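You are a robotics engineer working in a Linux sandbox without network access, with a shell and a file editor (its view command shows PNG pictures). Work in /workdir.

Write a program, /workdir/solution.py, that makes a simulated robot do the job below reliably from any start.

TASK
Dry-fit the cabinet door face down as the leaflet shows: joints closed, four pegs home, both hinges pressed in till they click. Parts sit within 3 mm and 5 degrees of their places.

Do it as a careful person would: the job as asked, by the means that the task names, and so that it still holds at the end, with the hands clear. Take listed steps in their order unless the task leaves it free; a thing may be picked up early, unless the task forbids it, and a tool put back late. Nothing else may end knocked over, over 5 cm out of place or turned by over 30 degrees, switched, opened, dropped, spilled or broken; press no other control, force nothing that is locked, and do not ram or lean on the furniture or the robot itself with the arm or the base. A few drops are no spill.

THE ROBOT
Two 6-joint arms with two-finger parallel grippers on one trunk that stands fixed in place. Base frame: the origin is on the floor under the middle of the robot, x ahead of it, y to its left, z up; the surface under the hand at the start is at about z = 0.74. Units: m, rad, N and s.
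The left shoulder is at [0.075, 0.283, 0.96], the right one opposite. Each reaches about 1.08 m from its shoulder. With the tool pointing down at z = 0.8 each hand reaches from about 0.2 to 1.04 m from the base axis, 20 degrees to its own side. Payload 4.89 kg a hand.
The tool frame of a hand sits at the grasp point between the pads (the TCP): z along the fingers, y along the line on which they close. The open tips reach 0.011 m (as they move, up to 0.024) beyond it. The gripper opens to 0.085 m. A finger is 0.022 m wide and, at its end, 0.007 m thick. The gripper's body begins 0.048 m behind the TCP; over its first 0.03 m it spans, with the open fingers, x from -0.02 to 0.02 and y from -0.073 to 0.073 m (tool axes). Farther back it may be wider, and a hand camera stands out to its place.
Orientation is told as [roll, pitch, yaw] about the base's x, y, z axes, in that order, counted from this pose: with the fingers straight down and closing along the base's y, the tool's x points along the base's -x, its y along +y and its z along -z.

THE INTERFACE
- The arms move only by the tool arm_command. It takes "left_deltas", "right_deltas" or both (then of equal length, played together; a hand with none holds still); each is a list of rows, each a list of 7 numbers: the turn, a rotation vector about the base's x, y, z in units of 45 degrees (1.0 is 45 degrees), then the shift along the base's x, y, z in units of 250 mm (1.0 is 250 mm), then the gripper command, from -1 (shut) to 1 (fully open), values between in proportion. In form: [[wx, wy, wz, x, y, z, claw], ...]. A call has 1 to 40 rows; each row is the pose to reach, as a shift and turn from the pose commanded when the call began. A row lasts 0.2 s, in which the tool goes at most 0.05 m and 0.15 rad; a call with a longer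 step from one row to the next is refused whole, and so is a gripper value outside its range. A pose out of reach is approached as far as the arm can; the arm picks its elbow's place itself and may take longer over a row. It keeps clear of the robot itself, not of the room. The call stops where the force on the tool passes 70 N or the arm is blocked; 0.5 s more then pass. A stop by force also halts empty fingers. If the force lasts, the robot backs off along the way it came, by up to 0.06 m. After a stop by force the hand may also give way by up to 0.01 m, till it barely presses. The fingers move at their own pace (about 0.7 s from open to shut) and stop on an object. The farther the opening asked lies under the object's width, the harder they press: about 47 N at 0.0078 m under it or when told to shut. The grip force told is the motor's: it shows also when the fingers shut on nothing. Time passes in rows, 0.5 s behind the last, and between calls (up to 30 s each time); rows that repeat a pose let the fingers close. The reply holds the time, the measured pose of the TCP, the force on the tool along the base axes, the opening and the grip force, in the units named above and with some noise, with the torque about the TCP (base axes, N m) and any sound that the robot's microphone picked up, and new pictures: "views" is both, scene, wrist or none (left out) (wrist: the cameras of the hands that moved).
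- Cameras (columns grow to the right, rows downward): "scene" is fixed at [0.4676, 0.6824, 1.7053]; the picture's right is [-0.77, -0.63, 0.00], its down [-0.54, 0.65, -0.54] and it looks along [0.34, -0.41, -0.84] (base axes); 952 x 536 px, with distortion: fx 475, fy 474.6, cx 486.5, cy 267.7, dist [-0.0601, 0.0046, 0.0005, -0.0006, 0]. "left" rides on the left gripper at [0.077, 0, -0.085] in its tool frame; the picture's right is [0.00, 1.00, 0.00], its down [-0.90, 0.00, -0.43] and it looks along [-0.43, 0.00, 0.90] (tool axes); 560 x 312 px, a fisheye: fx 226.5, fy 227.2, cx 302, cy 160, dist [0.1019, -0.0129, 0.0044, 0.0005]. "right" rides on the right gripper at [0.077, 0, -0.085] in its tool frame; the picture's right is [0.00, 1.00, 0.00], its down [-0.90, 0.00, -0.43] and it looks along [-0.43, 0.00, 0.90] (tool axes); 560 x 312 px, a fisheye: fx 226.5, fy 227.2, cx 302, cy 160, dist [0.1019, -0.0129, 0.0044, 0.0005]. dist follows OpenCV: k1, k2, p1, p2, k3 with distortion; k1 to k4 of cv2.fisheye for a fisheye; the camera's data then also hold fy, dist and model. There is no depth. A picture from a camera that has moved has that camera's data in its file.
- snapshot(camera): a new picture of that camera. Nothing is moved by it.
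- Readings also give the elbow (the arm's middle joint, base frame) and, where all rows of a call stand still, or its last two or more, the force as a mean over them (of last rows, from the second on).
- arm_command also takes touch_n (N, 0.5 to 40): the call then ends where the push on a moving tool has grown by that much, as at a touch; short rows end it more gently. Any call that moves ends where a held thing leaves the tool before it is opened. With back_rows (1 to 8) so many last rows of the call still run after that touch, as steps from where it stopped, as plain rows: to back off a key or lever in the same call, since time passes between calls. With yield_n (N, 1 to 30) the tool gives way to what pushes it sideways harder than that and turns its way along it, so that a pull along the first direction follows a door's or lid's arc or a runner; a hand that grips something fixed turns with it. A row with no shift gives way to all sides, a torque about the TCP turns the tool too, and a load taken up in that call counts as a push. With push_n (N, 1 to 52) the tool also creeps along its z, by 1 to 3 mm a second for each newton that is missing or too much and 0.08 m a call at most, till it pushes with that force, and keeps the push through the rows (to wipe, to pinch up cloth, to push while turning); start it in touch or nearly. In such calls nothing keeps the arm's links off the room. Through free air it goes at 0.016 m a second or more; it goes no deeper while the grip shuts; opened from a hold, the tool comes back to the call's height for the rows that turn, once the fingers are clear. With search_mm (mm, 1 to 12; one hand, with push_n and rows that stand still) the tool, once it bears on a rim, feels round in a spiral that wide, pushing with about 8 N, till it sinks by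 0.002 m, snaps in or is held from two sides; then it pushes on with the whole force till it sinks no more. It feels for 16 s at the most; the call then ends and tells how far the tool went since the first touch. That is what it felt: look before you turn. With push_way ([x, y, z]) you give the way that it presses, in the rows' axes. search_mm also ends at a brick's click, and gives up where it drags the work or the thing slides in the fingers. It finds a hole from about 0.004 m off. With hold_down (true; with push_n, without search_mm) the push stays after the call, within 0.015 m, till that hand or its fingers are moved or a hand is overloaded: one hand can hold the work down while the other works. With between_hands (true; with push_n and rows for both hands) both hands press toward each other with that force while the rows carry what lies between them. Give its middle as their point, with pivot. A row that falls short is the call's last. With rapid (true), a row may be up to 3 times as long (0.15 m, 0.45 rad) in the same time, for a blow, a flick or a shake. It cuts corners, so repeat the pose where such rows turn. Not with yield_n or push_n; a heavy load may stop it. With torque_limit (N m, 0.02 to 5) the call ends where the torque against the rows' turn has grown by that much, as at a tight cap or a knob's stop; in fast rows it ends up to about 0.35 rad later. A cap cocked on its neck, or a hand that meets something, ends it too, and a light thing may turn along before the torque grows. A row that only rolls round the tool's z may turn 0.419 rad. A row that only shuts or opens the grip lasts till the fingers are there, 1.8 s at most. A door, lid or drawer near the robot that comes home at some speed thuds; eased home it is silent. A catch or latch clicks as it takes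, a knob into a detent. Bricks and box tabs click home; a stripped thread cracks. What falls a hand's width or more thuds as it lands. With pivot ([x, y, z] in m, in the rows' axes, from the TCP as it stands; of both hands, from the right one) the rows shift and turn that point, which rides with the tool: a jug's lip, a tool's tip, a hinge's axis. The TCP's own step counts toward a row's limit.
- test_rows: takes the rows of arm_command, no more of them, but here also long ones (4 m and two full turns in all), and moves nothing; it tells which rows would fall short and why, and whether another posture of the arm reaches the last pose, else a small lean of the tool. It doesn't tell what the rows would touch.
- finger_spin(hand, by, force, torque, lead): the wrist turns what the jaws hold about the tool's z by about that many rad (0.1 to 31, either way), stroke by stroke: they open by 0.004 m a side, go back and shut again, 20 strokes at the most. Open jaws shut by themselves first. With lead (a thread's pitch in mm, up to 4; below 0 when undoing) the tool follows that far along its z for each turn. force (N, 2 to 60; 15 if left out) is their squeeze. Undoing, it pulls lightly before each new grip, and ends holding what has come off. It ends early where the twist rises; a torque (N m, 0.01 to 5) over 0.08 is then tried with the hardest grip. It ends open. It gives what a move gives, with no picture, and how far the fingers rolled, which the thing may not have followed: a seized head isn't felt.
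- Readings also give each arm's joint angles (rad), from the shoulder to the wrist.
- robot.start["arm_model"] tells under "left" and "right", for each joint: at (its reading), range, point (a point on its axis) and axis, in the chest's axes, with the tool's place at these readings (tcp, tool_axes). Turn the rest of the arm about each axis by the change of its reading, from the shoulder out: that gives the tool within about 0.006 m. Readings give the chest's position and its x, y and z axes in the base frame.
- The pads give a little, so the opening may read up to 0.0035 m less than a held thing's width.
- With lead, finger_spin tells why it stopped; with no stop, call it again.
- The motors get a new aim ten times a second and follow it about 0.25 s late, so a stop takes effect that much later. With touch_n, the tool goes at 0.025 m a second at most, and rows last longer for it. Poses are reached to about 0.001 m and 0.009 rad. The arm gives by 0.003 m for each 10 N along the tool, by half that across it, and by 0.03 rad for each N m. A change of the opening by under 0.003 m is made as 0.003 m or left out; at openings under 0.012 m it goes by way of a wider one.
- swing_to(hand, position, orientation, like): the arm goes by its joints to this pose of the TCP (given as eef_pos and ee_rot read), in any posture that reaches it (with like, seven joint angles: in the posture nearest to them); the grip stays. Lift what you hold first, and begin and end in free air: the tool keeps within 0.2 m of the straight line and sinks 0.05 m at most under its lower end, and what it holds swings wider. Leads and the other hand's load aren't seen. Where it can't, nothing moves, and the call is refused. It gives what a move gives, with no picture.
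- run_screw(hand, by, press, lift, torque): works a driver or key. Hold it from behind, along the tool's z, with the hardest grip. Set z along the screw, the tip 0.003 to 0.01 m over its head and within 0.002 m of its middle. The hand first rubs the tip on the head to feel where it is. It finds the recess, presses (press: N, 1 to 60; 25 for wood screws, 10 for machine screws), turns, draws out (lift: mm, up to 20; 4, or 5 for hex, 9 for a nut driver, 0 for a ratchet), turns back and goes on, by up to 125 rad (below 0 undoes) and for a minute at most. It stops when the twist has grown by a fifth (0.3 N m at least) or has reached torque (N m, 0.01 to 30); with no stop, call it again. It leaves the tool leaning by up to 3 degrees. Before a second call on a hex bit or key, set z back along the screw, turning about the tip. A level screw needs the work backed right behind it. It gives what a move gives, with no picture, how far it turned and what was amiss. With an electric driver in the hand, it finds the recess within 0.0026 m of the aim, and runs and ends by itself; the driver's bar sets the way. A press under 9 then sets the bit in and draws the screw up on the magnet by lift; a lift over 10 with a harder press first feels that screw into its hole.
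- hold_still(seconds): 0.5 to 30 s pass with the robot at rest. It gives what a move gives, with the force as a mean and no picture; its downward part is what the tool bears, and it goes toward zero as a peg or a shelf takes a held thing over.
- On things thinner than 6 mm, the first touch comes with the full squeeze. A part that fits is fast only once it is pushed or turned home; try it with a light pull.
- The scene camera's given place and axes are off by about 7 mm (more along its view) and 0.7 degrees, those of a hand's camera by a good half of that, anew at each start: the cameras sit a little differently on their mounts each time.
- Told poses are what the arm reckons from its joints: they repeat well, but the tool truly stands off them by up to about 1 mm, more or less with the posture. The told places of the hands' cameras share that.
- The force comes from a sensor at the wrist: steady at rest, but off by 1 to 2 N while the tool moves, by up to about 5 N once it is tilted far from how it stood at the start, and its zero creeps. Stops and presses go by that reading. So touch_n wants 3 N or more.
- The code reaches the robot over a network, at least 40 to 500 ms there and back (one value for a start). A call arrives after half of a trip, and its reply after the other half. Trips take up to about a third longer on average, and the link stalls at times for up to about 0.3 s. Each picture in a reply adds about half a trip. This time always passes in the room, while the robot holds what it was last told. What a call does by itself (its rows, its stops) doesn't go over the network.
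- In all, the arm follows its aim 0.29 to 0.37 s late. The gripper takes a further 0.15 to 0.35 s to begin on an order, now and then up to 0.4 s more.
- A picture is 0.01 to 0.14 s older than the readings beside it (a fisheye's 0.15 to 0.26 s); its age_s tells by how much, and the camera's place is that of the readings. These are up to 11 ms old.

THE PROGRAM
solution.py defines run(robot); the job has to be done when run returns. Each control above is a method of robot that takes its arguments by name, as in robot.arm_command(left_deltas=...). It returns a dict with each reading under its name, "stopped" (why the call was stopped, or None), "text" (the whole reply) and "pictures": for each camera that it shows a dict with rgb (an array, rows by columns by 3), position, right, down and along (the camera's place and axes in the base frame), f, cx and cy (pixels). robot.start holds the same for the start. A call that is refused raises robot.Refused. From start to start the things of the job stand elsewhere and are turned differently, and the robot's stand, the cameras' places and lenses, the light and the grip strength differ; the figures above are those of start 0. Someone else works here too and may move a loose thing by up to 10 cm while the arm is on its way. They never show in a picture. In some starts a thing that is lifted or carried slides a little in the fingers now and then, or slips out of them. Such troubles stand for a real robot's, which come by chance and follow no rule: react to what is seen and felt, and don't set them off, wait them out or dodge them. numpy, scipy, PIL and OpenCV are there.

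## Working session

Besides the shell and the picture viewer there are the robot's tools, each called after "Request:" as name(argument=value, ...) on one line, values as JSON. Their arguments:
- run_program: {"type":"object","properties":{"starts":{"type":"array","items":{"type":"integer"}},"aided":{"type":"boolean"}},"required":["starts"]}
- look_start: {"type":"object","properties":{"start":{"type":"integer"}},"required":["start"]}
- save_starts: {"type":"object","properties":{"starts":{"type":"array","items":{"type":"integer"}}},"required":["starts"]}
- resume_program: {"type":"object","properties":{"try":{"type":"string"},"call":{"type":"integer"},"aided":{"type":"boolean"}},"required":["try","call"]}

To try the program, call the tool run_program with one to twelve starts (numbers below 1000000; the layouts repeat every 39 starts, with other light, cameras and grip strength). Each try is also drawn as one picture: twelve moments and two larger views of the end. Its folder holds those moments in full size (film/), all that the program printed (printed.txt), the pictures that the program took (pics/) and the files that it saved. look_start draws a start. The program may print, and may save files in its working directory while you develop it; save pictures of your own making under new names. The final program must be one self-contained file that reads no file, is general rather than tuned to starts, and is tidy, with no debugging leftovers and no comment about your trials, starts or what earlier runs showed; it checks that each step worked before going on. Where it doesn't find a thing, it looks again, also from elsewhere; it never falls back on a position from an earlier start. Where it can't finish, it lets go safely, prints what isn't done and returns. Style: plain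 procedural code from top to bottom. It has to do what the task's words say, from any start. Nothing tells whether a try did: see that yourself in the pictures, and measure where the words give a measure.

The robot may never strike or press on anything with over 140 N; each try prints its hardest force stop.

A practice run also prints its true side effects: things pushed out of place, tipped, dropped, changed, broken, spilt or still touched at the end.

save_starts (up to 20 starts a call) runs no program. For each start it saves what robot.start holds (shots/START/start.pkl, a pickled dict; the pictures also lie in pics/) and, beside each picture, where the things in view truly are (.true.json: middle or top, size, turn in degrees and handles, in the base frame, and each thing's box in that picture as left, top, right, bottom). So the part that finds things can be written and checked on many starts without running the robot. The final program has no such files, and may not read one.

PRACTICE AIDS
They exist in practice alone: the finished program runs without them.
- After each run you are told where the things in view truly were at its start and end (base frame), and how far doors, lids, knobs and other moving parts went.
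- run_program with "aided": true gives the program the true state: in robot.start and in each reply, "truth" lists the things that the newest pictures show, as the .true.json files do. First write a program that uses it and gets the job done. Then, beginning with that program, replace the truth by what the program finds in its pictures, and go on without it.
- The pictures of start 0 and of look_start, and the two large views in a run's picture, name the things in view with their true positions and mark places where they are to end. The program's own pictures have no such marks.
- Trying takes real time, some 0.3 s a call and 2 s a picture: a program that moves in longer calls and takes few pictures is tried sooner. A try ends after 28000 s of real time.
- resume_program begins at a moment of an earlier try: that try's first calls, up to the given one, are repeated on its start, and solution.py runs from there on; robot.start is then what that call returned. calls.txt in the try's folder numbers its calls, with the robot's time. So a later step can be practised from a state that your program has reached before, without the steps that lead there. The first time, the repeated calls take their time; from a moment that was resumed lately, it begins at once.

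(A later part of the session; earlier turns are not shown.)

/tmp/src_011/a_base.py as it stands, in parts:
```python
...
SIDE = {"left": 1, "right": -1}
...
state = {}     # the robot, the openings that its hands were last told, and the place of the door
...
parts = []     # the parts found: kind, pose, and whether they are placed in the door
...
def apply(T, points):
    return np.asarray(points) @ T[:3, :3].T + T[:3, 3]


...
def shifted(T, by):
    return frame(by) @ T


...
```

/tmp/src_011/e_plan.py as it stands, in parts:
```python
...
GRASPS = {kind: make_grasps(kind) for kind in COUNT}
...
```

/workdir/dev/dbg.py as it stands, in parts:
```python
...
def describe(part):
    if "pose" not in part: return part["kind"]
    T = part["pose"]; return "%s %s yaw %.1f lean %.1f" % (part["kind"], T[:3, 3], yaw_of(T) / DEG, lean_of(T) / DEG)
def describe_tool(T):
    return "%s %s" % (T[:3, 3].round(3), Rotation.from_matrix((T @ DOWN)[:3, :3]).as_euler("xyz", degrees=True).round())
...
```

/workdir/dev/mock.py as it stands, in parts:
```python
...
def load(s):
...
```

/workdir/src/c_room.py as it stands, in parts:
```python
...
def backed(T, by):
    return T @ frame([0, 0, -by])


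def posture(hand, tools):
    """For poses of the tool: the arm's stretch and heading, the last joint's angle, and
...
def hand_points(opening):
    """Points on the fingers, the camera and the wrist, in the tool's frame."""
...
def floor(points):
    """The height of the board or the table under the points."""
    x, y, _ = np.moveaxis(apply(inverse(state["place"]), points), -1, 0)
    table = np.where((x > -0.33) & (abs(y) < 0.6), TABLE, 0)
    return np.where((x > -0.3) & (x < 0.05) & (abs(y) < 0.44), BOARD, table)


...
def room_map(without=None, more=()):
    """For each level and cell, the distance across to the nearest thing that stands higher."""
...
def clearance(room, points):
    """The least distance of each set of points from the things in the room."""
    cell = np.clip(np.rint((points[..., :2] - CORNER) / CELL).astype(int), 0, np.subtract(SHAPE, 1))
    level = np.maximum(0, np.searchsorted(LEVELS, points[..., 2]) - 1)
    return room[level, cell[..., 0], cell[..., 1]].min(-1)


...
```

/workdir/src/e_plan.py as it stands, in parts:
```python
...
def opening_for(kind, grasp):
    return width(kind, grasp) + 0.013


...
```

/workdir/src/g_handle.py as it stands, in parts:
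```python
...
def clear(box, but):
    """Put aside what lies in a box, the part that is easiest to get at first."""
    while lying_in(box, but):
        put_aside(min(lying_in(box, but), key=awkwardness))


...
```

```bash
cd /workdir; cat src/b_vision.py
```

```text
# ---------------------------------------------------------------- cameras

mounts = {}  # for each hand, its camera's true pose as seen from the TCP in the camera's told axes


def camera(view):
    return view["told"] @ mounts[view["hand"]]


def bend(view, angle):
    k, a = view["dist"], angle * angle
    return angle * (1 + a * (k[0] + a * (k[1] + a * (k[2] + a * k[3]))))


def project(view, points):
    q = apply(inverse(camera(view)), points)
    off = np.hypot(q[..., 0], q[..., 1]) + 1e-12
    scale = bend(view, np.minimum(np.arctan2(off, q[..., 2]), 1.6)) / off
    return q[..., :2] * scale[..., None] * view["focus"] + view["centre"]


def rays(view, pixels):
    q = (pixels - view["centre"]) / view["focus"]
    off = np.linalg.norm(q, axis=-1, keepdims=True) + 1e-12
    angles = np.linspace(0, 1.6, 800)
    angle = np.interp(off, bend(view, angles), angles)
    return np.concatenate([q / off * np.sin(angle), np.cos(angle)], -1) @ camera(view)[:3, :3].T


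def sample(image, pixels, how=cv2.INTER_LINEAR):
    pixels = pixels.astype(np.float32)
    return cv2.remap(image, pixels[..., 0], pixels[..., 1], how)


def fingertip(opening):
    """How far the fingertips stand out beyond the TCP."""
    return np.sqrt(0.0575 ** 2 - (opening / 2 - 0.0055) ** 2) - 0.033


def make_view(hand, picture, tool, opening):
    """A picture with its camera, and for each pixel how far it is from fingers and rim."""
    told = tool.copy()
    axes = np.array([picture["right"], picture["down"], picture["along"]]).T
    told[:3, :3] = Rotation.from_matrix(axes).as_matrix()
    mounts.setdefault(hand, frame(apply(inverse(told), picture["position"])))
    view = {"hand": hand, "told": told, "tool": tool, "dist": picture["dist"],
            "focus": np.array([picture["f"], picture["fy"]]),
            "centre": np.array([picture["cx"], picture["cy"]]),
            "image": cv2.GaussianBlur(picture["rgb"].astype(np.float32), (0, 0), 0.6)}
    free = np.zeros(view["image"].shape[:2], np.uint8)
    cv2.circle(free, tuple(int(c) for c in view["centre"]), 278, 1, -1)
    free[:1], free[:, -1:], free[-10:] = 0, 0, 0
    inner, tip = opening / 2, fingertip(opening)
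    pad = [(0.011, inner, tip), (0.011, inner + 0.008, tip),
           (0.011, inner, tip - 0.04), (0.011, inner + 0.017, tip - 0.04)]
    links = [(0.018, inner - 0.004, tip - 0.038), (0.018, inner + 0.032, tip - 0.044),
             (0.02, 0.003, -0.07), (0.02, 0.064, -0.07)]
    for side in (-1, 1):
        for shape in (pad, links):
            corners = [(sx * x, side * y, z) for x, y, z in shape for sx in (-1, 1)]
            hull = cv2.convexHull(project(view, apply(tool, corners)).astype(np.int32))
            cv2.fillConvexPoly(free, hull, 0)
    view["room"] = cv2.distanceTransform(free, cv2.DIST_L2, 3)
    return view


def greyness(rgb, wood):
    """Blue in excess of what wood of the given colour has; steel stands out in it."""
    return rgb[..., 2] - rgb[..., 0] * wood[..., 2] / (wood[..., 0] + 1)


def peg_tint(rgb):
    """How much more purple, and darker, a colour is; a lying peg stands out in it, even in shade."""
    return np.log(np.maximum(rgb, 0) + 8) @ np.float32([1.9, -4.1, 1.9])


# ---------------------------------------------------------------- outlines of the parts
# A row holds a point of an edge, the normal of its face, and the way out of that face.

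def edge(a, b, normal, count):
    a, b = np.array(a, float), np.array(b, float)
    steps = (np.arange(count)[:, None] + 1) / (count + 1)
    tail = np.r_[normal, np.cross(unit(b - a), normal)]
    return np.hstack([a + steps * (b - a), np.tile(tail, (count, 1))])


def ring(corners, normal, counts):
    """The edges of a face whose corners run anticlockwise about its normal."""
    ends = zip(corners, np.roll(corners, -1, axis=0), counts)
    return np.vstack([edge(a, b, normal, n) for a, b, n in ends])


def oblong(x0, x1, y0, y1, z, counts):
    return ring([(x0, y0, z), (x1, y0, z), (x1, y1, z), (x0, y1, z)], Z, counts)


def hole(x, y, z, radius, count):
    angle = np.arange(count) * 2 * np.pi / count
    out = np.c_[np.cos(angle), np.sin(angle), 0 * angle]
    return np.hstack([[x, y, z] + radius * out, np.tile(Z, (count, 1)), -out])


def make_outlines():
    stile = [oblong(-0.025, 0.025, -0.15, 0.15, 0, (12, 28, 12, 28))]
    stile += [hole(-0.013, s * 0.125, 0, 0.0038, 10) for s in (-1, 1)]
    bores = [hole(0.0025, s * 0.07, 0, 0.0173, 20) for s in (-1, 1)]
    bores += [hole(-0.007, y, 0, 0.0038, 6) for y in (-0.0925, -0.0475, 0.0475, 0.0925)]
    rail = [oblong(-0.025, 0.025, -0.076, 0.076, 0, (12, 24, 12, 24))]
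    rail += [oblong(-0.015, 0.015, 0.078, 0.104, -0.0065, (0, 4, 0, 4)),
             oblong(-0.015, 0.015, -0.104, -0.078, -0.0065, (0, 4, 0, 4))]
    rail += [hole(0, s * 0.088, -0.0065, 0.0042, 8) for s in (-1, 1)]
    plank = [oblong(-0.025, 0.025, -0.099, 0.099, 0, (16, 24, 16, 24))]
    back = [(0.0095, -0.009, -0.018), (0.0095, 0.009, -0.018),
            (0.0095, 0.009, 0.039), (0.0095, -0.009, 0.039)]
    hinge = [ring(back, X, (4, 16, 8, 16)),
             ring([(x, y, -0.025) for x, y in FLANGE], Z, (5, 10, 4, 10, 5, 16)),
             oblong(-0.0025, 0.0095, -0.0087, 0.0087, 0.039, (4, 4, 4, 4))]
    pads = []  # of the open hand, in the tool's frame
    for s in (-1, 1):
        a, b, c, d = [(0.0097, s * 0.049, 0.009), (0.0097, s * 0.042, 0.009),
                      (-0.0095, s * 0.042, 0.009), (-0.0095, s * 0.042, -0.028)]
        for start, end, normal in ((b, a, X), (c, b, -s * Y), (d, c, -s * Y)):
            pads.append(edge(*(start, end)[::-s], normal, 8))
    return {"hinge stile": np.vstack(stile + bores), "plain stile": np.vstack(stile), "pads": np.vstack(pads),
            "rail": np.vstack(rail), "plank": np.vstack(plank), "hinge": np.vstack(hinge)}


OUTLINES = make_outlines()


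def peg_outline(eye, low, high):
    """The flanks and ends of a peg's length between two heights, for an eye in the peg's frame."""
    front = unit(eye * [1, 1, 0])
    side = np.cross(Z, front)
    ends = np.array([low + 0.0008, high - 0.0008])[:, None] * Z
    rows = [edge(*(ends + s * 0.004 * side)[::s], front, 8) for s in (-1, 1)]
    for end, z in ((-1, low), (1, high)):
        away = front * (-1 if (eye[2] - z) * end > 0 else 1)
        for angle in np.linspace(-0.8, 0.8, 6):
            out = away * np.cos(angle) + side * np.sin(angle)
            point = 0.0044 * out + z * Z if abs(z) < 0.02 else 0.0036 * out + end * 0.0196 * Z
            normal = unit(eye - point)
            rim = unit(np.cross(np.cross(Z, out), normal))
            rows.append([np.r_[point, normal, rim * np.sign(rim @ (out + end * Z * abs(normal @ front)))]])
    return np.vstack(rows)


def outline(part, view):
    """The points of a part's outline that the view shows, their edges' ways, their ways out,
    and, where the flank under them shows as well, the points at its foot."""
    T = view["tool"] if part["kind"] == "pads" else part["pose"]
    eye = apply(inverse(T), camera(view)[:3, 3])
    rows = peg_outline(eye, part.get("sunk", 0) - 0.02, 0.02) if part["kind"] == "peg" else OUTLINES[part["kind"]]
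    shown = (unit(eye - rows[:, :3]) * rows[:, 3:6]).sum(1) > 0.25
    if part["kind"] == "hinge":  # only steel that faces upwards looks grey
        shown &= rows[:, 3:6] @ T[2, :3] > 0.7
    if part["kind"] != "pads":
        shown &= sample(view["room"], project(view, apply(T, rows[:, :3]))[None])[0] > 4
    for other in parts if part.get("placed") and part["kind"] in WOOD else []:
        if other is not part and other["placed"]:  # joints hide edges
            shown &= ~inside(other, apply(T, rows[:, :3]), 0.002 if other["kind"] in WOOD else 0.005)
    point, normal, out = np.hsplit(rows[shown], 3)
    foot = point.copy()
    if part["kind"] in WOOD:
        rim = (abs(point[:, 0]) > 0.0249) | (abs(point[:, 1]) > 0.149)
        foot[rim & (dot(eye - point, out) > 0), 2] = -WOOD[part["kind"]][2]
    return apply(T, point), np.cross(normal, out) @ T[:3, :3].T, out @ T[:3, :3].T, apply(T, foot)


# ---------------------------------------------------------------- fitting outlines to pictures

def find_edges(part, view, reach):
    """For each point of the outline in view, the nearest clear edge within reach (pixels)."""
    point, along, out, foot = outline(part, view)
    if not len(point):
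        return None
    pixel = project(view, point)
    tangent = unit(project(view, point + 1e-4 * along) - pixel)
    across = tangent[:, ::-1] * [1, -1]
    across *= np.sign(((project(view, point + 1e-4 * out) - pixel) * across).sum(1))[:, None]
    steps = np.arange(-reach - 1, reach + 1.01, 0.25)
    line = np.vstack([pixel, project(view, foot)])[:, None] + steps[:, None] * np.tile(across, (2, 1))[:, None]
    profile = np.mean([sample(view["image"], line + k * np.tile(tangent, (2, 1))[:, None], cv2.INTER_CUBIC)
                       for k in (-1, 0, 1)], axis=0)
    drop = (profile[:, :-4] - profile[:, 4:]) / (profile.mean((1, 2))[:, None, None] + 25)
    if part["kind"] == "hinge":
        around = sample(view["image"], (pixel + 7 * across)[None])[0]
        slope = 2.5 * greyness(drop, np.median(around, axis=0))
    elif part["kind"] == "peg" and lean_of(part["pose"]) > 1:
        slope = peg_tint(profile[:, :-4]) - peg_tint(profile[:, 4:])
    else:
        expected = (drop.sum(2) > 0) == (part["kind"] in WOOD)  # wood is light, pegs and pads are dark
        slope = np.linalg.norm(drop, axis=2) * np.where(expected, 1, 0.5)
    steps, slope = steps[2:-2], np.mean(np.vsplit(slope, 2), axis=0)
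    peaks = (slope[:, 1:-1] >= slope[:, 2:]) & (slope[:, 1:-1] > slope[:, :-2])
    merit = peaks * slope[:, 1:-1] * np.exp(-0.5 * (steps[1:-1] / (0.6 * reach)) ** 2)
    row, best = np.arange(len(point)), merit.argmax(1) + 1
    before, peak, after = (slope[row, best + k] for k in (-1, 0, 1))
    offset = steps[best] + 0.25 * np.clip((after - before) / (4 * peak - 2 * before - 2 * after + 1e-9), -1, 1)
    found = pixel + offset[:, None] * across
    plane = unit(np.cross(rays(view, found - tangent), rays(view, found + tangent)))
    return point, plane, np.clip(peak / 0.1, 0, 1) * (merit.max(1) > 0.015), offset


def agreement(part, views):
    """The share of a part's outline that the views confirm, and the number of points judged."""
    found = [f for f in (find_edges(part, view, 3) for view in views) if f]
    good = np.concatenate([[0]] + [f[2] * (abs(f[3]) < 1.2) for f in found])
    return good.mean(), len(good) - 1


def fit(group, views, reaches=(5, 3, 2, 1.5), give=0.0003, calibrate=False):
    """Move the parts till their outlines lie on the edges seen. Their height and lean stay
    within about give (m); with calibrate the mount of the views' camera is fitted as well."""
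    first = [part["pose"].copy() for part in group]
    size = 6 * len(group) + 6
    stiff = 1 / np.array([0.02, 0.02, give, 12 * give, 12 * give, 0.3]) ** 2
    for reach in np.repeat(reaches, 2):
        H, g = np.zeros((size, size)), np.zeros(size)
        for i, part in enumerate(group):
            T, own = part["pose"], np.arange(6 * i, 6 * i + 6)
            H[own, own] += 1e16 if part["kind"] == "pads" else stiff
            g[own] += stiff * np.r_[T[:3, 3] - first[i][:3, 3], turn_vector(T[:3, :3] @ first[i][:3, :3].T)]
            for view in views:
                found = find_edges(part, view, reach)
                if not found:
                    continue
                point, plane, strength, offset = found
                C = camera(view)
                ray = point - C[:3, 3]
                pull = plane * view["focus"][0] / np.linalg.norm(ray, axis=1)[:, None]
                J = np.hstack([pull, np.cross(point - T[:3, 3], pull),
                               -pull @ C[:3, :3], -np.cross(ray, pull) @ C[:3, :3]])
                weight = strength / (1 + (offset / (0.3 * reach)) ** 2)
                index = np.r_[own, size - 6:size]
                H[np.ix_(index, index)] += J.T @ (J * weight[:, None])
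                g[index] += J.T @ (weight * (pull * ray).sum(1))
        H[-6:, -6:] += np.eye(6) * (1e4 if calibrate else 1e16)
        step = -np.linalg.solve(H, g).reshape(-1, 6)
        for part, s in zip(group, step):
            part["pose"] = turned(shifted(part["pose"], s[:3]), s[3:])
        if calibrate:
            mounts[views[0]["hand"]] = mounts[views[0]["hand"]] @ frame(step[-1, :3], *step[-1, :2:-1])


# ---------------------------------------------------------------- finding parts from above

CELL = 0.002
REST = {kind: [frame([0, 0, WOOD[kind][2]])] for kind in WOOD}  # how parts lie on a level top
REST["hinge"] = [frame([0, 0, 0.012], 0, -104 * DEG), frame([0, 0, 0.039])]
REST["peg"] = [frame([0, 0, 0.004], 0, -90 * DEG), frame([0, 0, 0.02])]
HOLDER_DEPTH = 0.013


def mosaic(views, low, high, level):
    """The views laid onto a level: rows along x, columns along y."""
    x, y = np.meshgrid(*(np.arange(a, b, CELL) for a, b in zip(low, high)), indexing="ij")
    points = np.dstack([x, y, np.full_like(x, level)])
    total = 0
    for view in views:
        pixels = project(view, points)
        far = np.linalg.norm(points - camera(view)[:3, 3], axis=2)
        weight = np.clip(sample(view["room"], pixels) / 15 - 0.4, 0, 1) ** 2 * (0.35 / far) ** 12
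        total = total + np.dstack([sample(view["image"], pixels), np.ones_like(x)]) * weight[..., None]
    total = total + 1e-5 * cv2.GaussianBlur(total, (0, 0), 8) + 1e-9 * total.mean((0, 1)) + 1e-20  # fills what is unseen
    return (total[..., :3] / total[..., 3:]).astype(np.float32)


def patch(image, x, y, half_x, half_y):
    """At each cell, the mean over an oblong that lies at (x, y) from it."""
    size = (2 * round(half_y / CELL) + 1, 2 * round(half_x / CELL) + 1)
    return np.roll(cv2.blur(image, size), (-round(x / CELL), -round(y / CELL)), (0, 1))


def likeness(kind, light, grey, tint):
    """How much each cell looks like the middle of an unturned part of this kind."""
    if kind in WOOD:
        half = WOOD[kind][0]
        drops = [patch(light, s * 0.02, t * half / 2, 0.002, half / 2 - 0.004)
                 - patch(light, s * 0.03, t * half / 2, 0.002, half / 2 - 0.004)
                 for s in (-1, 1) for t in (-1, 1)]
        for t in (-1, 1):
            if kind == "rail":
                drops.append(patch(light, 0, t * 0.096, 0.01, 0.004) - patch(light, 0, t * 0.112, 0.01, 0.002))
                drops += [patch(light, s * 0.02, t * 0.07, 0.002, 0.002)
                          - patch(light, s * 0.022, t * 0.086, 0.002, 0.006) for s in (-1, 1)]
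            else:
                drops.append(patch(light, 0, t * (half - 0.006), 0.018, 0.002)
                             - patch(light, 0, t * (half + 0.008), 0.018, 0.004))
            if kind == "hinge stile":
                drops.append(patch(light, 0, t * 0.03, 0.014, 0.01) - patch(light, 0.002, t * 0.07, 0.01, 0.01))
    elif kind == "lying peg":
        drops = [patch(tint, x, 0, 0.006, 0.002) - patch(tint, x, s * 0.01, 0.006, 0.002)
                 for x in (-0.01, 0.01) for s in (-1, 1)]
        drops += [patch(tint, s * 0.014, 0, 0.002, 0.002) - patch(tint, s * 0.026, 0, 0.002, 0.002) for s in (-1, 1)]
    elif kind == "standing hinge":
        drops = [patch(grey, -0.011, s * 0.02, 0.004, 0.004) - patch(grey, x, s * y, 0.002, 0.004)
                 for s in (-1, 1) for x, y in ((-0.026, 0.02), (-0.011, 0.04), (0.016, 0.03))]
        drops.append(patch(grey, 0.006, 0, 0.008, 0.012) - patch(grey, -0.026, 0, 0.002, 0.02))
    else:
        arm = [patch(grey, x, 0, 0.01, 0.004) - patch(grey, x, s * 0.016, 0.01, 0.002)
               for x in (-0.028, -0.004) for s in (-1, 1)]
        drops = arm + [patch(grey, -0.03, 0, 0.004, 0.004) - patch(grey, -0.05, 0, 0.004, 0.006),
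                       patch(grey, 0.03, 0, 0.004, 0.012) - patch(grey, 0.052, 0, 0.002, 0.012)]
        drops += [patch(grey, 0.028, s * 0.014, 0.004, 0.004) - patch(grey, -0.01, s * 0.02, 0.01, 0.004) for s in (-1, 1)]
    drops = np.tanh(np.array(drops) / 0.2)
    return 0.7 * drops.mean(0) + 0.3 * drops.min(0)


def summits(score, yaw, low):
    """The places (x, y, yaw) where a score peaks, best first."""
    i, j = np.nonzero((score == cv2.dilate(score, np.ones((15, 15)))) & (score > 0.2))
    return np.c_[low[0] + i * CELL, low[1] + j * CELL, yaw[i, j]][np.argsort(-score[i, j])]


def spot(kinds, views, low, high, level=BOARD + 0.016):
    """For each kind, the likeliest places in an area."""
    rgb = mosaic(views, low, high, level) + 8
    images = np.log(rgb.mean(2)), np.log(rgb[..., 2] / rgb[..., 0]), peg_tint(rgb)
    rows, columns, _ = rgb.shape
    side = int(np.hypot(rows, columns)) + 2
    best = {kind: np.full((2, rows, columns), -1.0) for kind in kinds}
    for degrees in range(0, 180, 3):
        M = cv2.getRotationMatrix2D((columns / 2, rows / 2), -degrees, 1)
        M[:, 2] += (side - columns) / 2, (side - rows) / 2
        askew = [cv2.warpAffine(image, M, (side, side), borderMode=cv2.BORDER_REPLICATE) for image in images]
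        for kind in kinds:
            for flip in (1, -1) if "hinge" in kind and kind not in WOOD else (1,):
                score = likeness(kind, *(image[::flip, ::flip] for image in askew))[::flip, ::flip]
                score = cv2.warpAffine(score, M, (columns, rows), flags=cv2.WARP_INVERSE_MAP)
                best[kind][1][score > best[kind][0]] = (degrees + 90 - 90 * flip) * DEG
                best[kind][0] = np.maximum(best[kind][0], score)
    return {kind: summits(score, yaw, low) for kind, (score, yaw) in best.items()}


def spot_pegs(views, low, high):
    """Places that look dark at all the heights of a standing peg."""
    darkness = []
    for level in (0.017, 0.024, 0.031):
        green = np.log(mosaic(views, low, high, BOARD + level)[..., 1] + 8)
        darkness.append(patch(green, 0, 0, 0.012, 0.012) - patch(green, 0, 0, 0.002, 0.002))
    return summits(2 * np.min(darkness, axis=0), 0 * green, low)


def guesses(shape, x, y, yaw):
    """Poses that a part spotted at this place may have."""
    if shape in WOOD:
        top = BOARD + WOOD[shape][2]
        leans = [(0, 0), (12, 0), (-12, 0), (0, 4), (0, -4)]
        flips = (0, np.pi) if "stile" in shape else (0,)
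        return [frame([x, y, top], yaw + flip, a * DEG, b * DEG) for a, b in leans for flip in flips]
    if shape == "peg":
        return [frame([x, y, floor(np.array([x, y, 0])) + 0.02])]
    if shape == "lying peg":  # on the board or the table, or on the door
        return [frame([x, y, z], yaw) @ REST["peg"][0] for z in (floor(np.array([x, y, 0])), BOARD + 0.019)]
    if shape == "standing hinge":
        return [frame([x, y, BOARD + 0.039], yaw + a * DEG) for a in (0, -20, 20, 180)]
    return [frame([x, y, BOARD + z], yaw, -a * DEG) for z, a in ((0.012, 104), (0.007, 96), (0.008, 112))]


def nearest_views(views, point, count):
    usable = [v for v in views if sample(v["room"], project(v, point[None])[None])[0, 0] > 15]
    return sorted(usable, key=lambda v: np.linalg.norm(camera(v)[:3, 3] - point))[:count]


def resting(kind, pose):
    """The nearest pose in which a part rests on the bare board or table."""
    rest = max(REST[kind], key=lambda T: T[2, :3] @ pose[2, :3])
    up = pose[:3, :3] @ rest[2, :3]
    level = turned(pose, unit(np.cross(up, Z)) * np.arccos(np.clip(up[2], -1, 1)))
    level[2, 3] = floor(pose[:3, 3]) + rest[2, 3]
    return level


def recognise(kind, poses, views):
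    """The best fit of a part that begins at one of the poses, with its agreement."""
    found = []
    for pose in poses:
        near = nearest_views(views, pose[:3, 3], 4)
        part = {"kind": kind, "placed": False, "pose": pose, "level": False}
        if kind == "peg":
            tries = [dict(part, sunk=sunk) for sunk in (0, HOLDER_DEPTH) if not sunk or lean_of(pose) < 1]
        else:
            fit([part], near, (5, 3), give=0.001)
            fit([part], near, (3, 2, 1.5), give=0.01 if kind in WOOD else 0.003)
            level = resting(kind, part["pose"])
            tries = [dict(part, pose=level)]
            if lean_of(part["pose"] @ inverse(level)) > 2 * DEG or abs((part["pose"] - level)[2, 3]) > 0.003:
                points = apply(part["pose"], body(kind))
                buried = kind in WOOD and (points[:, 2] - floor(points.mean(0))).min() < -0.003
                found.append(dict(part, score=agreement(part, near)[0] - 0.2 * buried))
        for part in tries:
            fit([part], near, give=1e-5)
            found.append(dict(part, score=agreement(part, near)[0], level=True))
    return max(found, key=lambda part: part["score"] + (0.05 if kind in WOOD else 0.1) * part["level"])


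def groove_evidence(rail, views):
    """Above zero where the views show the dark groove on the side that the rail's pose says."""
    votes = [0]
    for view in views:
        eye = apply(inverse(rail["pose"]), camera(view)[:3, 3])
        side = np.sign(eye[0])
        y, z = np.meshgrid(np.linspace(-0.06, 0.06, 25), np.linspace(-0.003, -0.016, 14))
        pixels = project(view, apply(rail["pose"], np.dstack([0 * y + side * 0.025, y, z])))
        seen = (sample(view["room"], pixels) > 3).all(0)
        if abs(eye[0]) > 0.05 and seen.sum() > 8:
            light = np.log(sample(view["image"], pixels, cv2.INTER_CUBIC)[:, seen].mean((1, 2)) + 8)
            dip = min(light[:4].max(), light[-4:].max()) - light[4:10].min()
            along = unit(pixels[0, -1] - pixels[0, 0])
            size = abs((pixels[0, 12] - pixels[-1, 12]) @ [along[1], -along[0]])
            votes.append(-side * min(dip - 0.06, 0.2) * np.clip(size - 4, 0, 3))
    return sum(votes)
```

```bash
cd /workdir; cat dev/mock.py dev/dbg.py dev/sub.py dev/t_v.py
```

```text
import sys,glob,json,time,os
os.chdir('/tmp')
for f in sorted(glob.glob('/workdir/src/[a-z]_*.py')): exec(compile(open(f).read(),f,'exec'))
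exec(open('/workdir/dev/dbg.py').read());RESUME=None;MAX_TROUBLES=0
V=os.environ.get('V');LOG=[]
def log(*a):
    LOG.append(a)
    if V or a[0]=='awkward travel' or (a[0]=='take' and a[4]>6): print('   ',*a)
checkpoint=lambda k:None;trace=lambda *a:None
class Bot:
    class Refused(Exception): pass
    def __init__(s):
        s.start={};s.rows=0;s.calls=0
        for h in SIDE: s.start.update({h+'_eef_pos':[.58,.32*SIDE[h],1.04],h+'_ee_rot':[0,0,0],h+'_width':.085,h+'_contact_force':[0,0,0]})
    def arm_command(s,**k):
        h=[x for x in SIDE if x+'_deltas' in k][0];rows=np.array(k[h+'_deltas']);T=tool(h);s.rows+=len(rows);s.calls+=1
        assert len(rows)<=40
        P=np.vstack([np.zeros(7),rows])
        assert np.linalg.norm(np.diff(P[:,3:6],axis=0),axis=1).max()*.25<=.05
        assert max(np.linalg.norm(turn_vector(turn(a[:3]*45*DEG)@turn(b[:3]*45*DEG).T)) for a,b in zip(P,P[1:]))<=.15
        T[:3,3]+=rows[-1,3:6]*.25;T[:3,:3]=turn(rows[-1,:3]*45*DEG)@T[:3,:3]
        w=state[h] or CUR[1]
        return {'stopped':None,'text':'',h+'_eef_pos':T[:3,3],h+'_ee_rot':Rotation.from_matrix((T@DOWN)[:3,:3]).as_euler('xyz'),h+'_width':w}
CUR=[None,0];PICS=[0]
def picture(h): PICS[0]+=1
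def confirm(p,v): CUR[0]=p['kind'];return True
def remeasure(p,v):
    if 'place' in p: p['pose']=door()@p['place']
def press(hand,*a):
    state['sounds']='snap'
    for p in parts:
        if p['placed'] and not p['home']: move(hand,p['pose']@p['grasp'])
def survey(*a): pass
def look_at_load(*a): pass
_co=close_on
def close_on(h,p,g): CUR[1]=width(p['kind'],g);_co(h,p,g)
KN={'grooved rail':'rail','beadboard plank':'plank','cup hinge':'hinge','plain stile':'plain stile'}
def load(s):
    t=json.load(open(f'/workdir/shots/{s}/pics/000_scene.true.json'));t=t if isinstance(t,list) else t['things']
    b=[o for o in t if o['name']=='door parts board'][0]['centre']
    state['place']=frame([b[0]+.125,b[1],.768]);parts[:]=[dict(kind='hinge stile',pose=state['place'],placed=True,home=True,place=np.eye(4))]
    state['leaflet']=state['place']
    for o in t:
        k=KN.get(o['name'])
        if not k: continue
        yaw=(o['yaw']+(0 if k=='rail' else 90))*DEG
        if k=='hinge':
            T=frame(o['centre'],yaw,-o['tilt']*DEG);q=apply(T,[(-.0185,-.03,-.026),(-.0185,.03,-.026)]);d=np.diff(floor(q))[0]
            if o['tilt']>45: T=T@frame(yaw=1.3*d/.06)
        else:
            best=None
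            for az in np.arange(0,360,10)*DEG:
                T=frame(o['centre'],yaw);T[:3,:3]=turn(np.array([np.cos(az),np.sin(az),0])*o['tilt']*DEG)@T[:3,:3];T=T@frame([0,0,WOOD[k][2]/2])
                q=apply(T,body(k));c=(q[:,2]-floor(q)).min()
                if best is None or c>best[0]: best=(c,T)
            T=best[1]
        parts.append(dict(kind=k,pose=T,placed=False))
    for i in range(4): parts.append(dict(kind='peg',pose=state['place']@frame([0,-.2-.04*i,.001]),placed=False))
    state['holder']=[state['place']@frame([0,-.2-.04*i,0]) for i in range(4)]
for s in map(int,sys.argv[1:]):
    parts.clear();LOG.clear();PICS[0]=0;t0=time.time();b=Bot()
    FITS['hinge stile']=lambda:load(s);state.clear()
    run(b)
    T=[l for l in LOG if l[0]=='take']
    print(s,'takes',len(T),'maxcost',max(l[4] for l in T),'calls',b.calls,'rows',b.rows,'pics',PICS[0],'cpu',round(time.time()-t0),flush=True)


# DEBUG HELPERS
import pickle, time, base64
np.set_printoptions(precision=4, suppress=True, linewidth=200)
CALLS = [0]
TRACE = open("trace.txt", "w")
def log(*a):
    s = " ".join(str(x) for x in a).replace("np.float64", "")
    TRACE.write("## [%d %.0fs] %s\n" % (CALLS[0], readings.get("clock", 0), s)); TRACE.flush()
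def trace(hand, reply, n, options):
    CALLS[0] += 1
    TRACE.write("%d %.1f %s n=%d %s e=%s p=%s r=%s F=%s w=%.4f %s %s\n" % (CALLS[0], reply["clock"], hand[0], n, options or "", ((tool(hand) - aims[hand])[:3, 3] * 1000).round(1), reply[hand + "_eef_pos"], reply[hand + "_ee_rot"], reply[hand + "_contact_force"], reply[hand + "_width"], (reply["stopped"] or "").replace("the force on the tool changed by as much as was asked; the commanded pose is now the measured one", "touch")[:130], reply.get("heard", ""))); TRACE.flush()
    if reply.get("heard"): log("HEARD", reply["heard"])
    if reply["stopped"] and "as much as was asked" not in reply["stopped"]: log("STOPPED", reply["stopped"])
def keep(hand, shot):
    CALLS[0] += 1
    pic = dict(shot); pic["rgb"] = cv2.imencode(".png", shot["rgb"], [cv2.IMWRITE_PNG_COMPRESSION, 1])[1]
    pickle.dump(dict(pic=pic, h=hand, rd={k: v for k, v in readings.items() if k.startswith(hand)}, mounts=dict(mounts), parts=parts, place=state.get("place"), state={k: v for k, v in state.items() if k != "robot"}), open("v%04d.pkl" % CALLS[0], "wb"))
def describe(part):
    if "pose" not in part: return part["kind"]
    T = part["pose"]; return "%s %s yaw %.1f lean %.1f" % (part["kind"], T[:3, 3], yaw_of(T) / DEG, lean_of(T) / DEG)
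def describe_tool(T):
    return "%s %s" % (T[:3, 3].round(3), Rotation.from_matrix((T @ DOWN)[:3, :3]).as_euler("xyz", degrees=True).round())
def offset_mm(a, b):
    return "%s %.2fdeg" % (((b[:3, 3] - a[:3, 3]) * 1000).round(1), turn_vector(b[:3, :3] @ a[:3, :3].T)[2] / DEG)
def checkpoint(kind):
    log("==== step", kind, "cpu", round(time.process_time()))
    pickle.dump(dict(parts=parts, mounts=mounts, state={k: v for k, v in state.items() if k != "robot"}, aims=aims, calls=CALLS[0]), open("ck%04d.pkl" % CALLS[0], "wb"))
def restore():
    if RESUME:
        d = pickle.loads(base64.b64decode(RESUME)); parts[:] = d["parts"]; mounts.update(d["mounts"]); state.update(d["state"]); CALLS[0] = d["calls"]; aims.update(d["aims"])
def sub(f,*pairs):
    f='/workdir/src/'+f;s=open(f).read()
    for a,b in pairs:
        if isinstance(a,tuple):
            i=s.index(a[0]);j=s.index(a[1],i) if a[1] else len(s);s=s[:i]+b+s[j:]
        else:
            assert s.count(a)==1,(f,a,s.count(a));s=s.replace(a,b)
    open(f,'w').write(s)
import sys,glob,pickle,os
import numpy as np,cv2
for f in sorted(glob.glob('/workdir/src/[a-z]_*.py')): exec(compile(open(f).read(),f,'exec'))
np.set_printoptions(precision=4,suppress=True,linewidth=200)
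def log(*a): print(*a)
def describe(part):
    if "pose" not in part: return part["kind"]
    T = part["pose"]; return "%s %s yaw %.1f lean %.1f" % (part["kind"], T[:3, 3], yaw_of(T) / DEG, lean_of(T) / DEG)
def offset_mm(a, b):
    return "%s %.2fdeg" % (((b[:3, 3] - a[:3, 3]) * 1000).round(1), turn_vector(b[:3, :3] @ a[:3, :3].T)[2] / DEG)
def lv(run,n,keep=False):
    """load a debug view; sets parts, mounts, state"""
    d=pickle.load(open(glob.glob('/workdir/runs/%s/v%04d.pkl'%(run,n))[0],'rb'))
    pic=d['pic'];pic['rgb']=cv2.imdecode(pic['rgb'],1);readings.update(d['rd'])
    if not keep:
        mounts.update(d['mounts']);parts[:]=d['parts'];state['place']=d['place'];state.update(d.get('state',{}))
    v=make_view(d['h'],pic,tool(d['h']),readings[d['h']+'_width']);v['rgb']=pic['rgb'];v['n']=n
    return v
def nums(run): return sorted(int(f[-8:-4]) for f in glob.glob('/workdir/runs/%s/v*.pkl'%run))
def show(v,ps=(),centre=None,half=60,k=5,cols=((255,0,0),(0,255,0),(0,128,255),(255,255,0))):
    im=v['rgb']
    if centre is None: x0=y0=0;k=k if k!=5 else 2;crop=im
    else:
        c=project(v,np.array(centre)[None])[0];x0=int(np.clip(c[0]-half,0,im.shape[1]-2*half));y0=int(np.clip(c[1]-half,0,im.shape[0]-2*half));crop=im[y0:y0+2*half,x0:x0+2*half]
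    out=cv2.resize(crop,None,fx=k,fy=k,interpolation=cv2.INTER_CUBIC)
    for i,p in enumerate(ps):
        q=outline(p,v)[0]
        if len(q):
            for u in project(v,q): cv2.circle(out,(int((u[0]-x0+.5)*k),int((u[1]-y0+.5)*k)),1,cols[i%len(cols)],-1)
    cv2.putText(out,str(v['n']),(4,14),0,.5,(255,255,0),1)
    return out
def sheet(ims,cols,f='/tmp/a.png'):
    ims=list(ims)
    while len(ims)%cols: ims.append(0*ims[0])
    cv2.imwrite(f,np.vstack([np.hstack(ims[i:i+cols]) for i in range(0,len(ims),cols)])[...,::-1])
```

```bash
cd /workdir; cat > dev/t_why.py <<'EOF'
import sys
argv=sys.argv[1:];sys.argv=sys.argv[:1]
exec(open('/workdir/dev/mock.py').read())
for s in map(int,argv):
    parts.clear();state.clear();load(s)
    parts[:]=[p for p in parts if p['kind'] in('hinge','hinge stile')]
    for p in parts:
        if p['kind']!='hinge' or p['pose'][0,3]<0.92: continue
        room=room_map(p);print(s,describe(p),'x-axis',p['pose'][:3,0],'y',p['pose'][:3,1],'z',p['pose'][:3,2],'place',state['place'][:3,3])
        G,C=GRASPS['hinge']
        for h in SIDE:
            rows=[]
            for g in G:
                T=p['pose']@g;pts=hand_points(opening_for('hinge',g))
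                st=[posture(h,t)[0] for t in (T,backed(T,.03),backed(T,.09),shifted(T,.04*Z))]
                _,_,roll,hous=posture(h,T);P=np.vstack([apply(T,pts),hous])
                rows.append((max(st),describe_tool(T),np.round(st,3),round(float(roll),2),'gap',round(float(clearance(room,P)),3),'floor',round(float((P[:,2]-floor(P)).min()),4),round(T[2,2],2)))
            for r in sorted(rows,key=lambda r:r[0])[:10]:
                if r[0]<0.83: print('  ',h,*r[1:])
EOF
python3 dev/t_why.py 7 20 28
```

```text
7 hinge [0.963 0.422 0.756] yaw -91.7 lean 107.0 x-axis [-0.168   0.3026  0.9382] y [ 0.9823 -0.0291  0.1853] z [ 0.0833  0.9527 -0.2924] place [0.9   0.13  0.768]
   left [0.951 0.429 0.775] [ 31.  -3. -92.] [0.67  0.654 0.625 0.67 ] -1.76 gap 0.037 floor -0.008 -0.86
   left [0.951 0.429 0.775] [-31.   3.  88.] [0.67  0.654 0.625 0.67 ] 1.38 gap 0.037 floor -0.008 -0.86
   left [0.951 0.433 0.777] [ 31. -15. -95.] [0.674 0.659 0.632 0.673] -1.76 gap 0.033 floor -0.0077 -0.83
   left [0.951 0.433 0.777] [-31.  15.  85.] [0.674 0.659 0.632 0.673] 1.38 gap 0.033 floor -0.0077 -0.83
   left [0.955 0.429 0.777] [ 21.  -3. -92.] [0.705 0.695 0.68  0.707] -1.77 gap 0.035 floor -0.0039 -0.93
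   left [0.955 0.429 0.777] [-21.   3.  88.] [0.705 0.695 0.68  0.707] 1.37 gap 0.035 floor -0.0039 -0.93
   left [0.955 0.434 0.778] [ 21. -15. -95.] [0.709 0.701 0.687 0.711] -1.81 gap 0.029 floor -0.0038 -0.9
   left [0.955 0.434 0.778] [-21.  15.  85.] [0.709 0.701 0.687 0.711] 1.33 gap 0.029 floor -0.0038 -0.9
   left [0.959 0.424 0.777] [ 11.  11. -89.] [0.747 0.743 0.74  0.75 ] -1.71 gap 0.043 floor -0.002 -0.96
   left [0.959 0.424 0.777] [-11. -11.  91.] [0.747 0.743 0.74  0.75 ] 1.44 gap 0.032 floor -0.002 -0.96
20 hinge [0.964 0.58  0.756] yaw -96.5 lean 108.0 x-axis [-0.1382  0.3322  0.933 ] y [ 0.9765 -0.1114  0.1843] z [ 0.1651  0.9366 -0.309 ] place [0.9   0.18  0.768]
   left [0.953 0.588 0.775] [ 31.  -4. -97.] [0.696 0.682 0.657 0.696] -2.03 gap 0.172 floor -0.0082 -0.86
   left [0.953 0.588 0.775] [-31.   4.  83.] [0.696 0.682 0.657 0.696] 1.12 gap 0.145 floor -0.0082 -0.86
   left [0.953 0.593 0.776] [  31.  -16. -100.] [0.713 0.702 0.684 0.713] -2.05 gap 0.174 floor -0.0079 -0.82
   left [0.953 0.593 0.776] [-31.  16.  80.] [0.713 0.702 0.684 0.713] 1.09 gap 0.17 floor -0.0079 -0.82
   left [0.957 0.588 0.777] [ 21.  -4. -97.] [0.73  0.722 0.709 0.732] -2.05 gap 0.168 floor -0.0041 -0.93
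   left [0.957 0.588 0.777] [-21.   4.  83.] [0.73  0.722 0.709 0.732] 1.09 gap 0.135 floor -0.0041 -0.93
   left [0.96  0.581 0.776] [ 12.  25. -91.] [0.745 0.738 0.728 0.746] -1.93 gap 0.108 floor -0.0033 -0.89
   left [0.96  0.581 0.776] [-12. -25.  89.] [0.745 0.738 0.728 0.746] 1.21 gap 0.074 floor -0.0033 -0.89
   left [0.957 0.593 0.778] [  21.  -16. -100.] [0.749 0.744 0.738 0.751] -2.1 gap 0.174 floor -0.004 -0.9
   left [0.957 0.593 0.778] [-21.  16.  80.] [0.749 0.744 0.738 0.751] 1.04 gap 0.161 floor -0.004 -0.9
28 hinge [0.942 0.566 0.757] yaw -94.8 lean 112.0 x-axis [-0.1339  0.3933  0.9096] y [ 0.9803 -0.0818  0.1797] z [ 0.145   0.9158 -0.3746] place [0.9   0.13  0.768]
   left [0.931 0.575 0.776] [ 30.  -8. -96.] [0.675 0.661 0.638 0.675] -1.99 gap 0.069 floor -0.005 -0.85
   left [0.931 0.575 0.776] [-30.   8.  84.] [0.675 0.661 0.638 0.675] 1.15 gap 0.069 floor -0.005 -0.85
   left [0.931 0.58  0.777] [ 31. -20. -99.] [0.691 0.681 0.664 0.691] -2.02 gap 0.071 floor -0.004 -0.81
   left [0.931 0.58  0.777] [-31.  20.  81.] [0.691 0.681 0.664 0.691] 1.12 gap 0.071 floor -0.004 -0.81
   left [0.935 0.575 0.777] [ 20.  -8. -96.] [0.71  0.703 0.692 0.712] -2.02 gap 0.069 floor -0.0009 -0.93
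   left [0.935 0.575 0.777] [-20.   8.  84.] [0.71  0.703 0.692 0.712] 1.12 gap 0.069 floor -0.0009 -0.93
   left [0.938 0.568 0.777] [ 11.  21. -91.] [0.727 0.721 0.713 0.728] -1.9 gap 0.065 floor -0.0023 -0.91
   left [0.938 0.568 0.777] [-11. -21.  89.] [0.727 0.721 0.713 0.728] 1.24 gap 0.065 floor -0.0023 -0.91
   left [0.935 0.58  0.778] [ 21. -20. -99.] [0.729 0.724 0.72  0.731] -2.09 gap 0.069 floor 0.0037 -0.88
   left [0.935 0.58  0.778] [-21.  20.  81.] [0.729 0.724 0.72  0.731] 1.05 gap 0.069 floor 0.0037 -0.88
28 hinge [0.96  0.443 0.757] yaw 112.8 lean 112.0 x-axis [-0.0058 -0.4154  0.9096] y [-0.9071 -0.3807 -0.1797] z [ 0.4209 -0.8261 -0.3746] place [0.9   0.13  0.768]
   left [0.952 0.431 0.776] [-30.  -8. 114.] [0.695 0.683 0.663 0.695] 1.8 gap 0.031 floor -0.0082 -0.85
   left [0.952 0.431 0.776] [ 30.   8. -66.] [0.695 0.683 0.663 0.695] -1.34 gap 0.072 floor -0.0082 -0.85
   left [0.954 0.426 0.777] [-31. -20. 117.] [0.719 0.711 0.697 0.719] 1.81 gap 0.006 floor -0.0077 -0.81
   left [0.954 0.426 0.777] [ 31.  20. -63.] [0.719 0.711 0.697 0.719] -1.34 gap 0.05 floor -0.0077 -0.81
   left [0.957 0.44  0.777] [-11.  21. 109.] [0.722 0.715 0.705 0.724] 1.71 gap 0.059 floor -0.0023 -0.91
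   left [0.957 0.44  0.777] [ 11. -21. -71.] [0.722 0.715 0.705 0.724] -1.43 gap 0.064 floor -0.0023 -0.91
   left [0.956 0.432 0.777] [-20.  -8. 114.] [0.727 0.721 0.712 0.729] 1.83 gap 0.015 floor -0.0041 -0.93
   left [0.956 0.432 0.777] [ 20.   8. -66.] [0.727 0.721 0.712 0.729] -1.31 gap 0.06 floor -0.0041 -0.93
   left [0.958 0.438 0.778] [-10.   7. 112.] [0.74  0.736 0.731 0.743] 1.77 gap 0.027 floor -0.0005 -0.98
   left [0.958 0.438 0.778] [ 10.  -7. -68.] [0.74  0.736 0.731 0.743] -1.37 gap 0.072 floor -0.0005 -0.98
```

```bash
cd /workdir; sed -i 's|T=T@frame(yaw=1.3\*d/.06)|T=T@frame(yaw=-1.3*d/.06)|' dev/mock.py; python3 dev/t_why.py 7 20 28 24 | cut -c1-150
```

```text
7 hinge [0.963 0.422 0.756] yaw -98.3 lean 107.0 x-axis [0.218  0.2689 0.9382] y [ 0.9724 -0.1419 -0.1853] z [ 0.0833  0.9527 -0.2924] place [0.9   0.
   left [0.96  0.429 0.778] [  9.  -3. -98.] [0.755 0.753 0.752 0.758] -1.88 gap 0.039 floor 0.0007 -0.99
   left [0.96  0.429 0.778] [-9.  3. 82.] [0.755 0.753 0.752 0.758] 1.26 gap 0.039 floor 0.0007 -0.99
   left [0.961 0.434 0.78 ] [  9. -15. -95.] [0.764 0.763 0.764 0.767] -1.88 gap 0.037 floor 0.001 -0.95
   left [0.961 0.434 0.78 ] [-9. 15. 85.] [0.764 0.763 0.764 0.767] 1.26 gap 0.037 floor 0.001 -0.95
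   left [0.964 0.428 0.779] [ -1.  -3. -98.] [0.801 0.805 0.815 0.806] -1.88 gap 0.04 floor 0.0049 -1.0
   left [0.964 0.428 0.779] [ 1.  3. 82.] [0.801 0.805 0.815 0.806] 1.26 gap 0.04 floor 0.0049 -1.0
   left [0.965 0.433 0.78 ] [ -1. -15. -95.] [0.812 0.816 0.829 0.816] -1.91 gap 0.036 floor 0.005 -0.97
   left [0.965 0.433 0.78 ] [ 1. 15. 85.] [0.812 0.816 0.829 0.816] 1.23 gap 0.036 floor 0.005 -0.97
20 hinge [0.964 0.58  0.756] yaw -103.5 lean 108.0 x-axis [0.2435 0.2649 0.933 ] y [ 0.9557 -0.2293 -0.1843] z [ 0.1651  0.9366 -0.309 ] place [0.9   
   left [0.961 0.587 0.778] [   9.   -4. -103.] [0.78  0.779 0.78  0.783] -2.15 gap 0.16 floor 0.0004 -0.98
   left [0.961 0.587 0.778] [-9.  4. 77.] [0.78  0.779 0.78  0.783] 0.99 gap 0.129 floor 0.0004 -0.98
   left [0.963 0.592 0.78 ] [   9.  -16. -100.] [0.803 0.805 0.812 0.806] -2.15 gap 0.172 floor 0.0008 -0.95
   left [0.963 0.592 0.78 ] [-9. 16. 80.] [0.803 0.805 0.812 0.806] 0.99 gap 0.148 floor 0.0008 -0.95
   left [0.968 0.58  0.776] [ -12.   25. -109.] [0.814 0.817 0.825 0.817] -2.06 gap 0.051 floor 0.0039 -0.89
   left [0.968 0.58  0.776] [ 12. -25.  71.] [0.814 0.817 0.825 0.817] 1.09 gap 0.051 floor 0.0039 -0.89
28 hinge [0.942 0.566 0.757] yaw -103.2 lean 112.0 x-axis [0.2489 0.3327 0.9096] y [ 0.9576 -0.2252 -0.1797] z [ 0.145   0.9158 -0.3746] place [0.9   
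   left [0.939 0.575 0.779] [  10.   -8. -102.] [0.761 0.761 0.764 0.765] -2.14 gap 0.069 floor 0.0035 -0.98
   left [0.939 0.575 0.779] [-10.   8.  78.] [0.761 0.761 0.764 0.765] 1.0 gap 0.069 floor 0.0035 -0.98
   left [0.941 0.58  0.78 ] [  9. -20. -99.] [0.783 0.786 0.795 0.787] -2.15 gap 0.069 floor 0.0083 -0.93
   left [0.941 0.58  0.78 ] [-9. 20. 81.] [0.783 0.786 0.795 0.787] 0.99 gap 0.069 floor 0.0083 -0.93
   left [0.946 0.567 0.777] [ -11.   21. -107.] [0.797 0.801 0.812 0.8  ] -2.04 gap 0.057 floor 0.0067 -0.91
   left [0.946 0.567 0.777] [ 11. -21.  73.] [0.797 0.801 0.812 0.8  ] 1.1 gap 0.057 floor 0.0067 -0.91
   left [0.944 0.574 0.779] [  -0.   -8. -102.] [0.805 0.81  0.823 0.81 ] -2.14 gap 0.067 floor 0.0076 -0.99
   left [0.944 0.574 0.779] [ 0.  8. 78.] [0.805 0.81  0.823 0.81 ] 1.01 gap 0.067 floor 0.0076 -0.99
28 hinge [0.96  0.443 0.757] yaw 121.2 lean 112.0 x-axis [ 0.3395 -0.2395  0.9096] y [-0.8412 -0.5101  0.1797] z [ 0.4209 -0.8261 -0.3746] place [0.9 
   left [0.96  0.434 0.779] [-10.  -8. 120.] [0.775 0.775 0.779 0.778] 1.96 gap 0.006 floor 0.0003 -0.98
   left [0.96  0.434 0.779] [ 10.   8. -60.] [0.775 0.775 0.779 0.778] -1.19 gap 0.053 floor 0.0003 -0.98
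   left [0.964 0.443 0.777] [ 11.  21. 125.] [0.792 0.795 0.803 0.795] 1.85 gap 0.053 floor 0.0047 -0.91
   left [0.964 0.443 0.777] [-11. -21. -55.] [0.792 0.795 0.803 0.795] -1.29 gap 0.053 floor 0.0047 -0.91
   left [0.963 0.43  0.78 ] [ -9. -20. 117.] [0.802 0.806 0.816 0.805] 1.96 gap 0.0 floor 0.0008 -0.93
   left [0.963 0.43  0.78 ] [  9.  20. -63.] [0.802 0.806 0.816 0.805] -1.18 gap 0.029 floor 0.0008 -0.93
24 hinge [0.943 0.608 0.757] yaw -91.2 lean 112.0 x-axis [0.1743 0.3771 0.9096] y [ 0.9835 -0.0211 -0.1797] z [-0.0485  0.9259 -0.3746] place [0.9   0
   left [0.939 0.616 0.779] [ 10.  -8. -90.] [0.761 0.759 0.76  0.764] -1.97 gap 0.202 floor 0.0019 -0.98
   left [0.939 0.616 0.779] [-10.   8.  90.] [0.761 0.759 0.76  0.764] 1.17 gap 0.165 floor 0.0019 -0.98
   left [0.939 0.621 0.78 ] [  9. -20. -87.] [0.775 0.775 0.78  0.778] -1.97 gap 0.206 floor 0.0045 -0.93
   left [0.939 0.621 0.78 ] [-9. 20. 93.] [0.775 0.775 0.78  0.778] 1.17 gap 0.191 floor 0.0045 -0.93
   left [0.943 0.616 0.779] [ -0.  -8. -90.] [0.807 0.811 0.823 0.811] -1.97 gap 0.199 floor 0.0061 -0.99
   left [0.943 0.616 0.779] [ 0.  8. 90.] [0.807 0.811 0.823 0.811] 1.17 gap 0.157 floor 0.0061 -0.99
```

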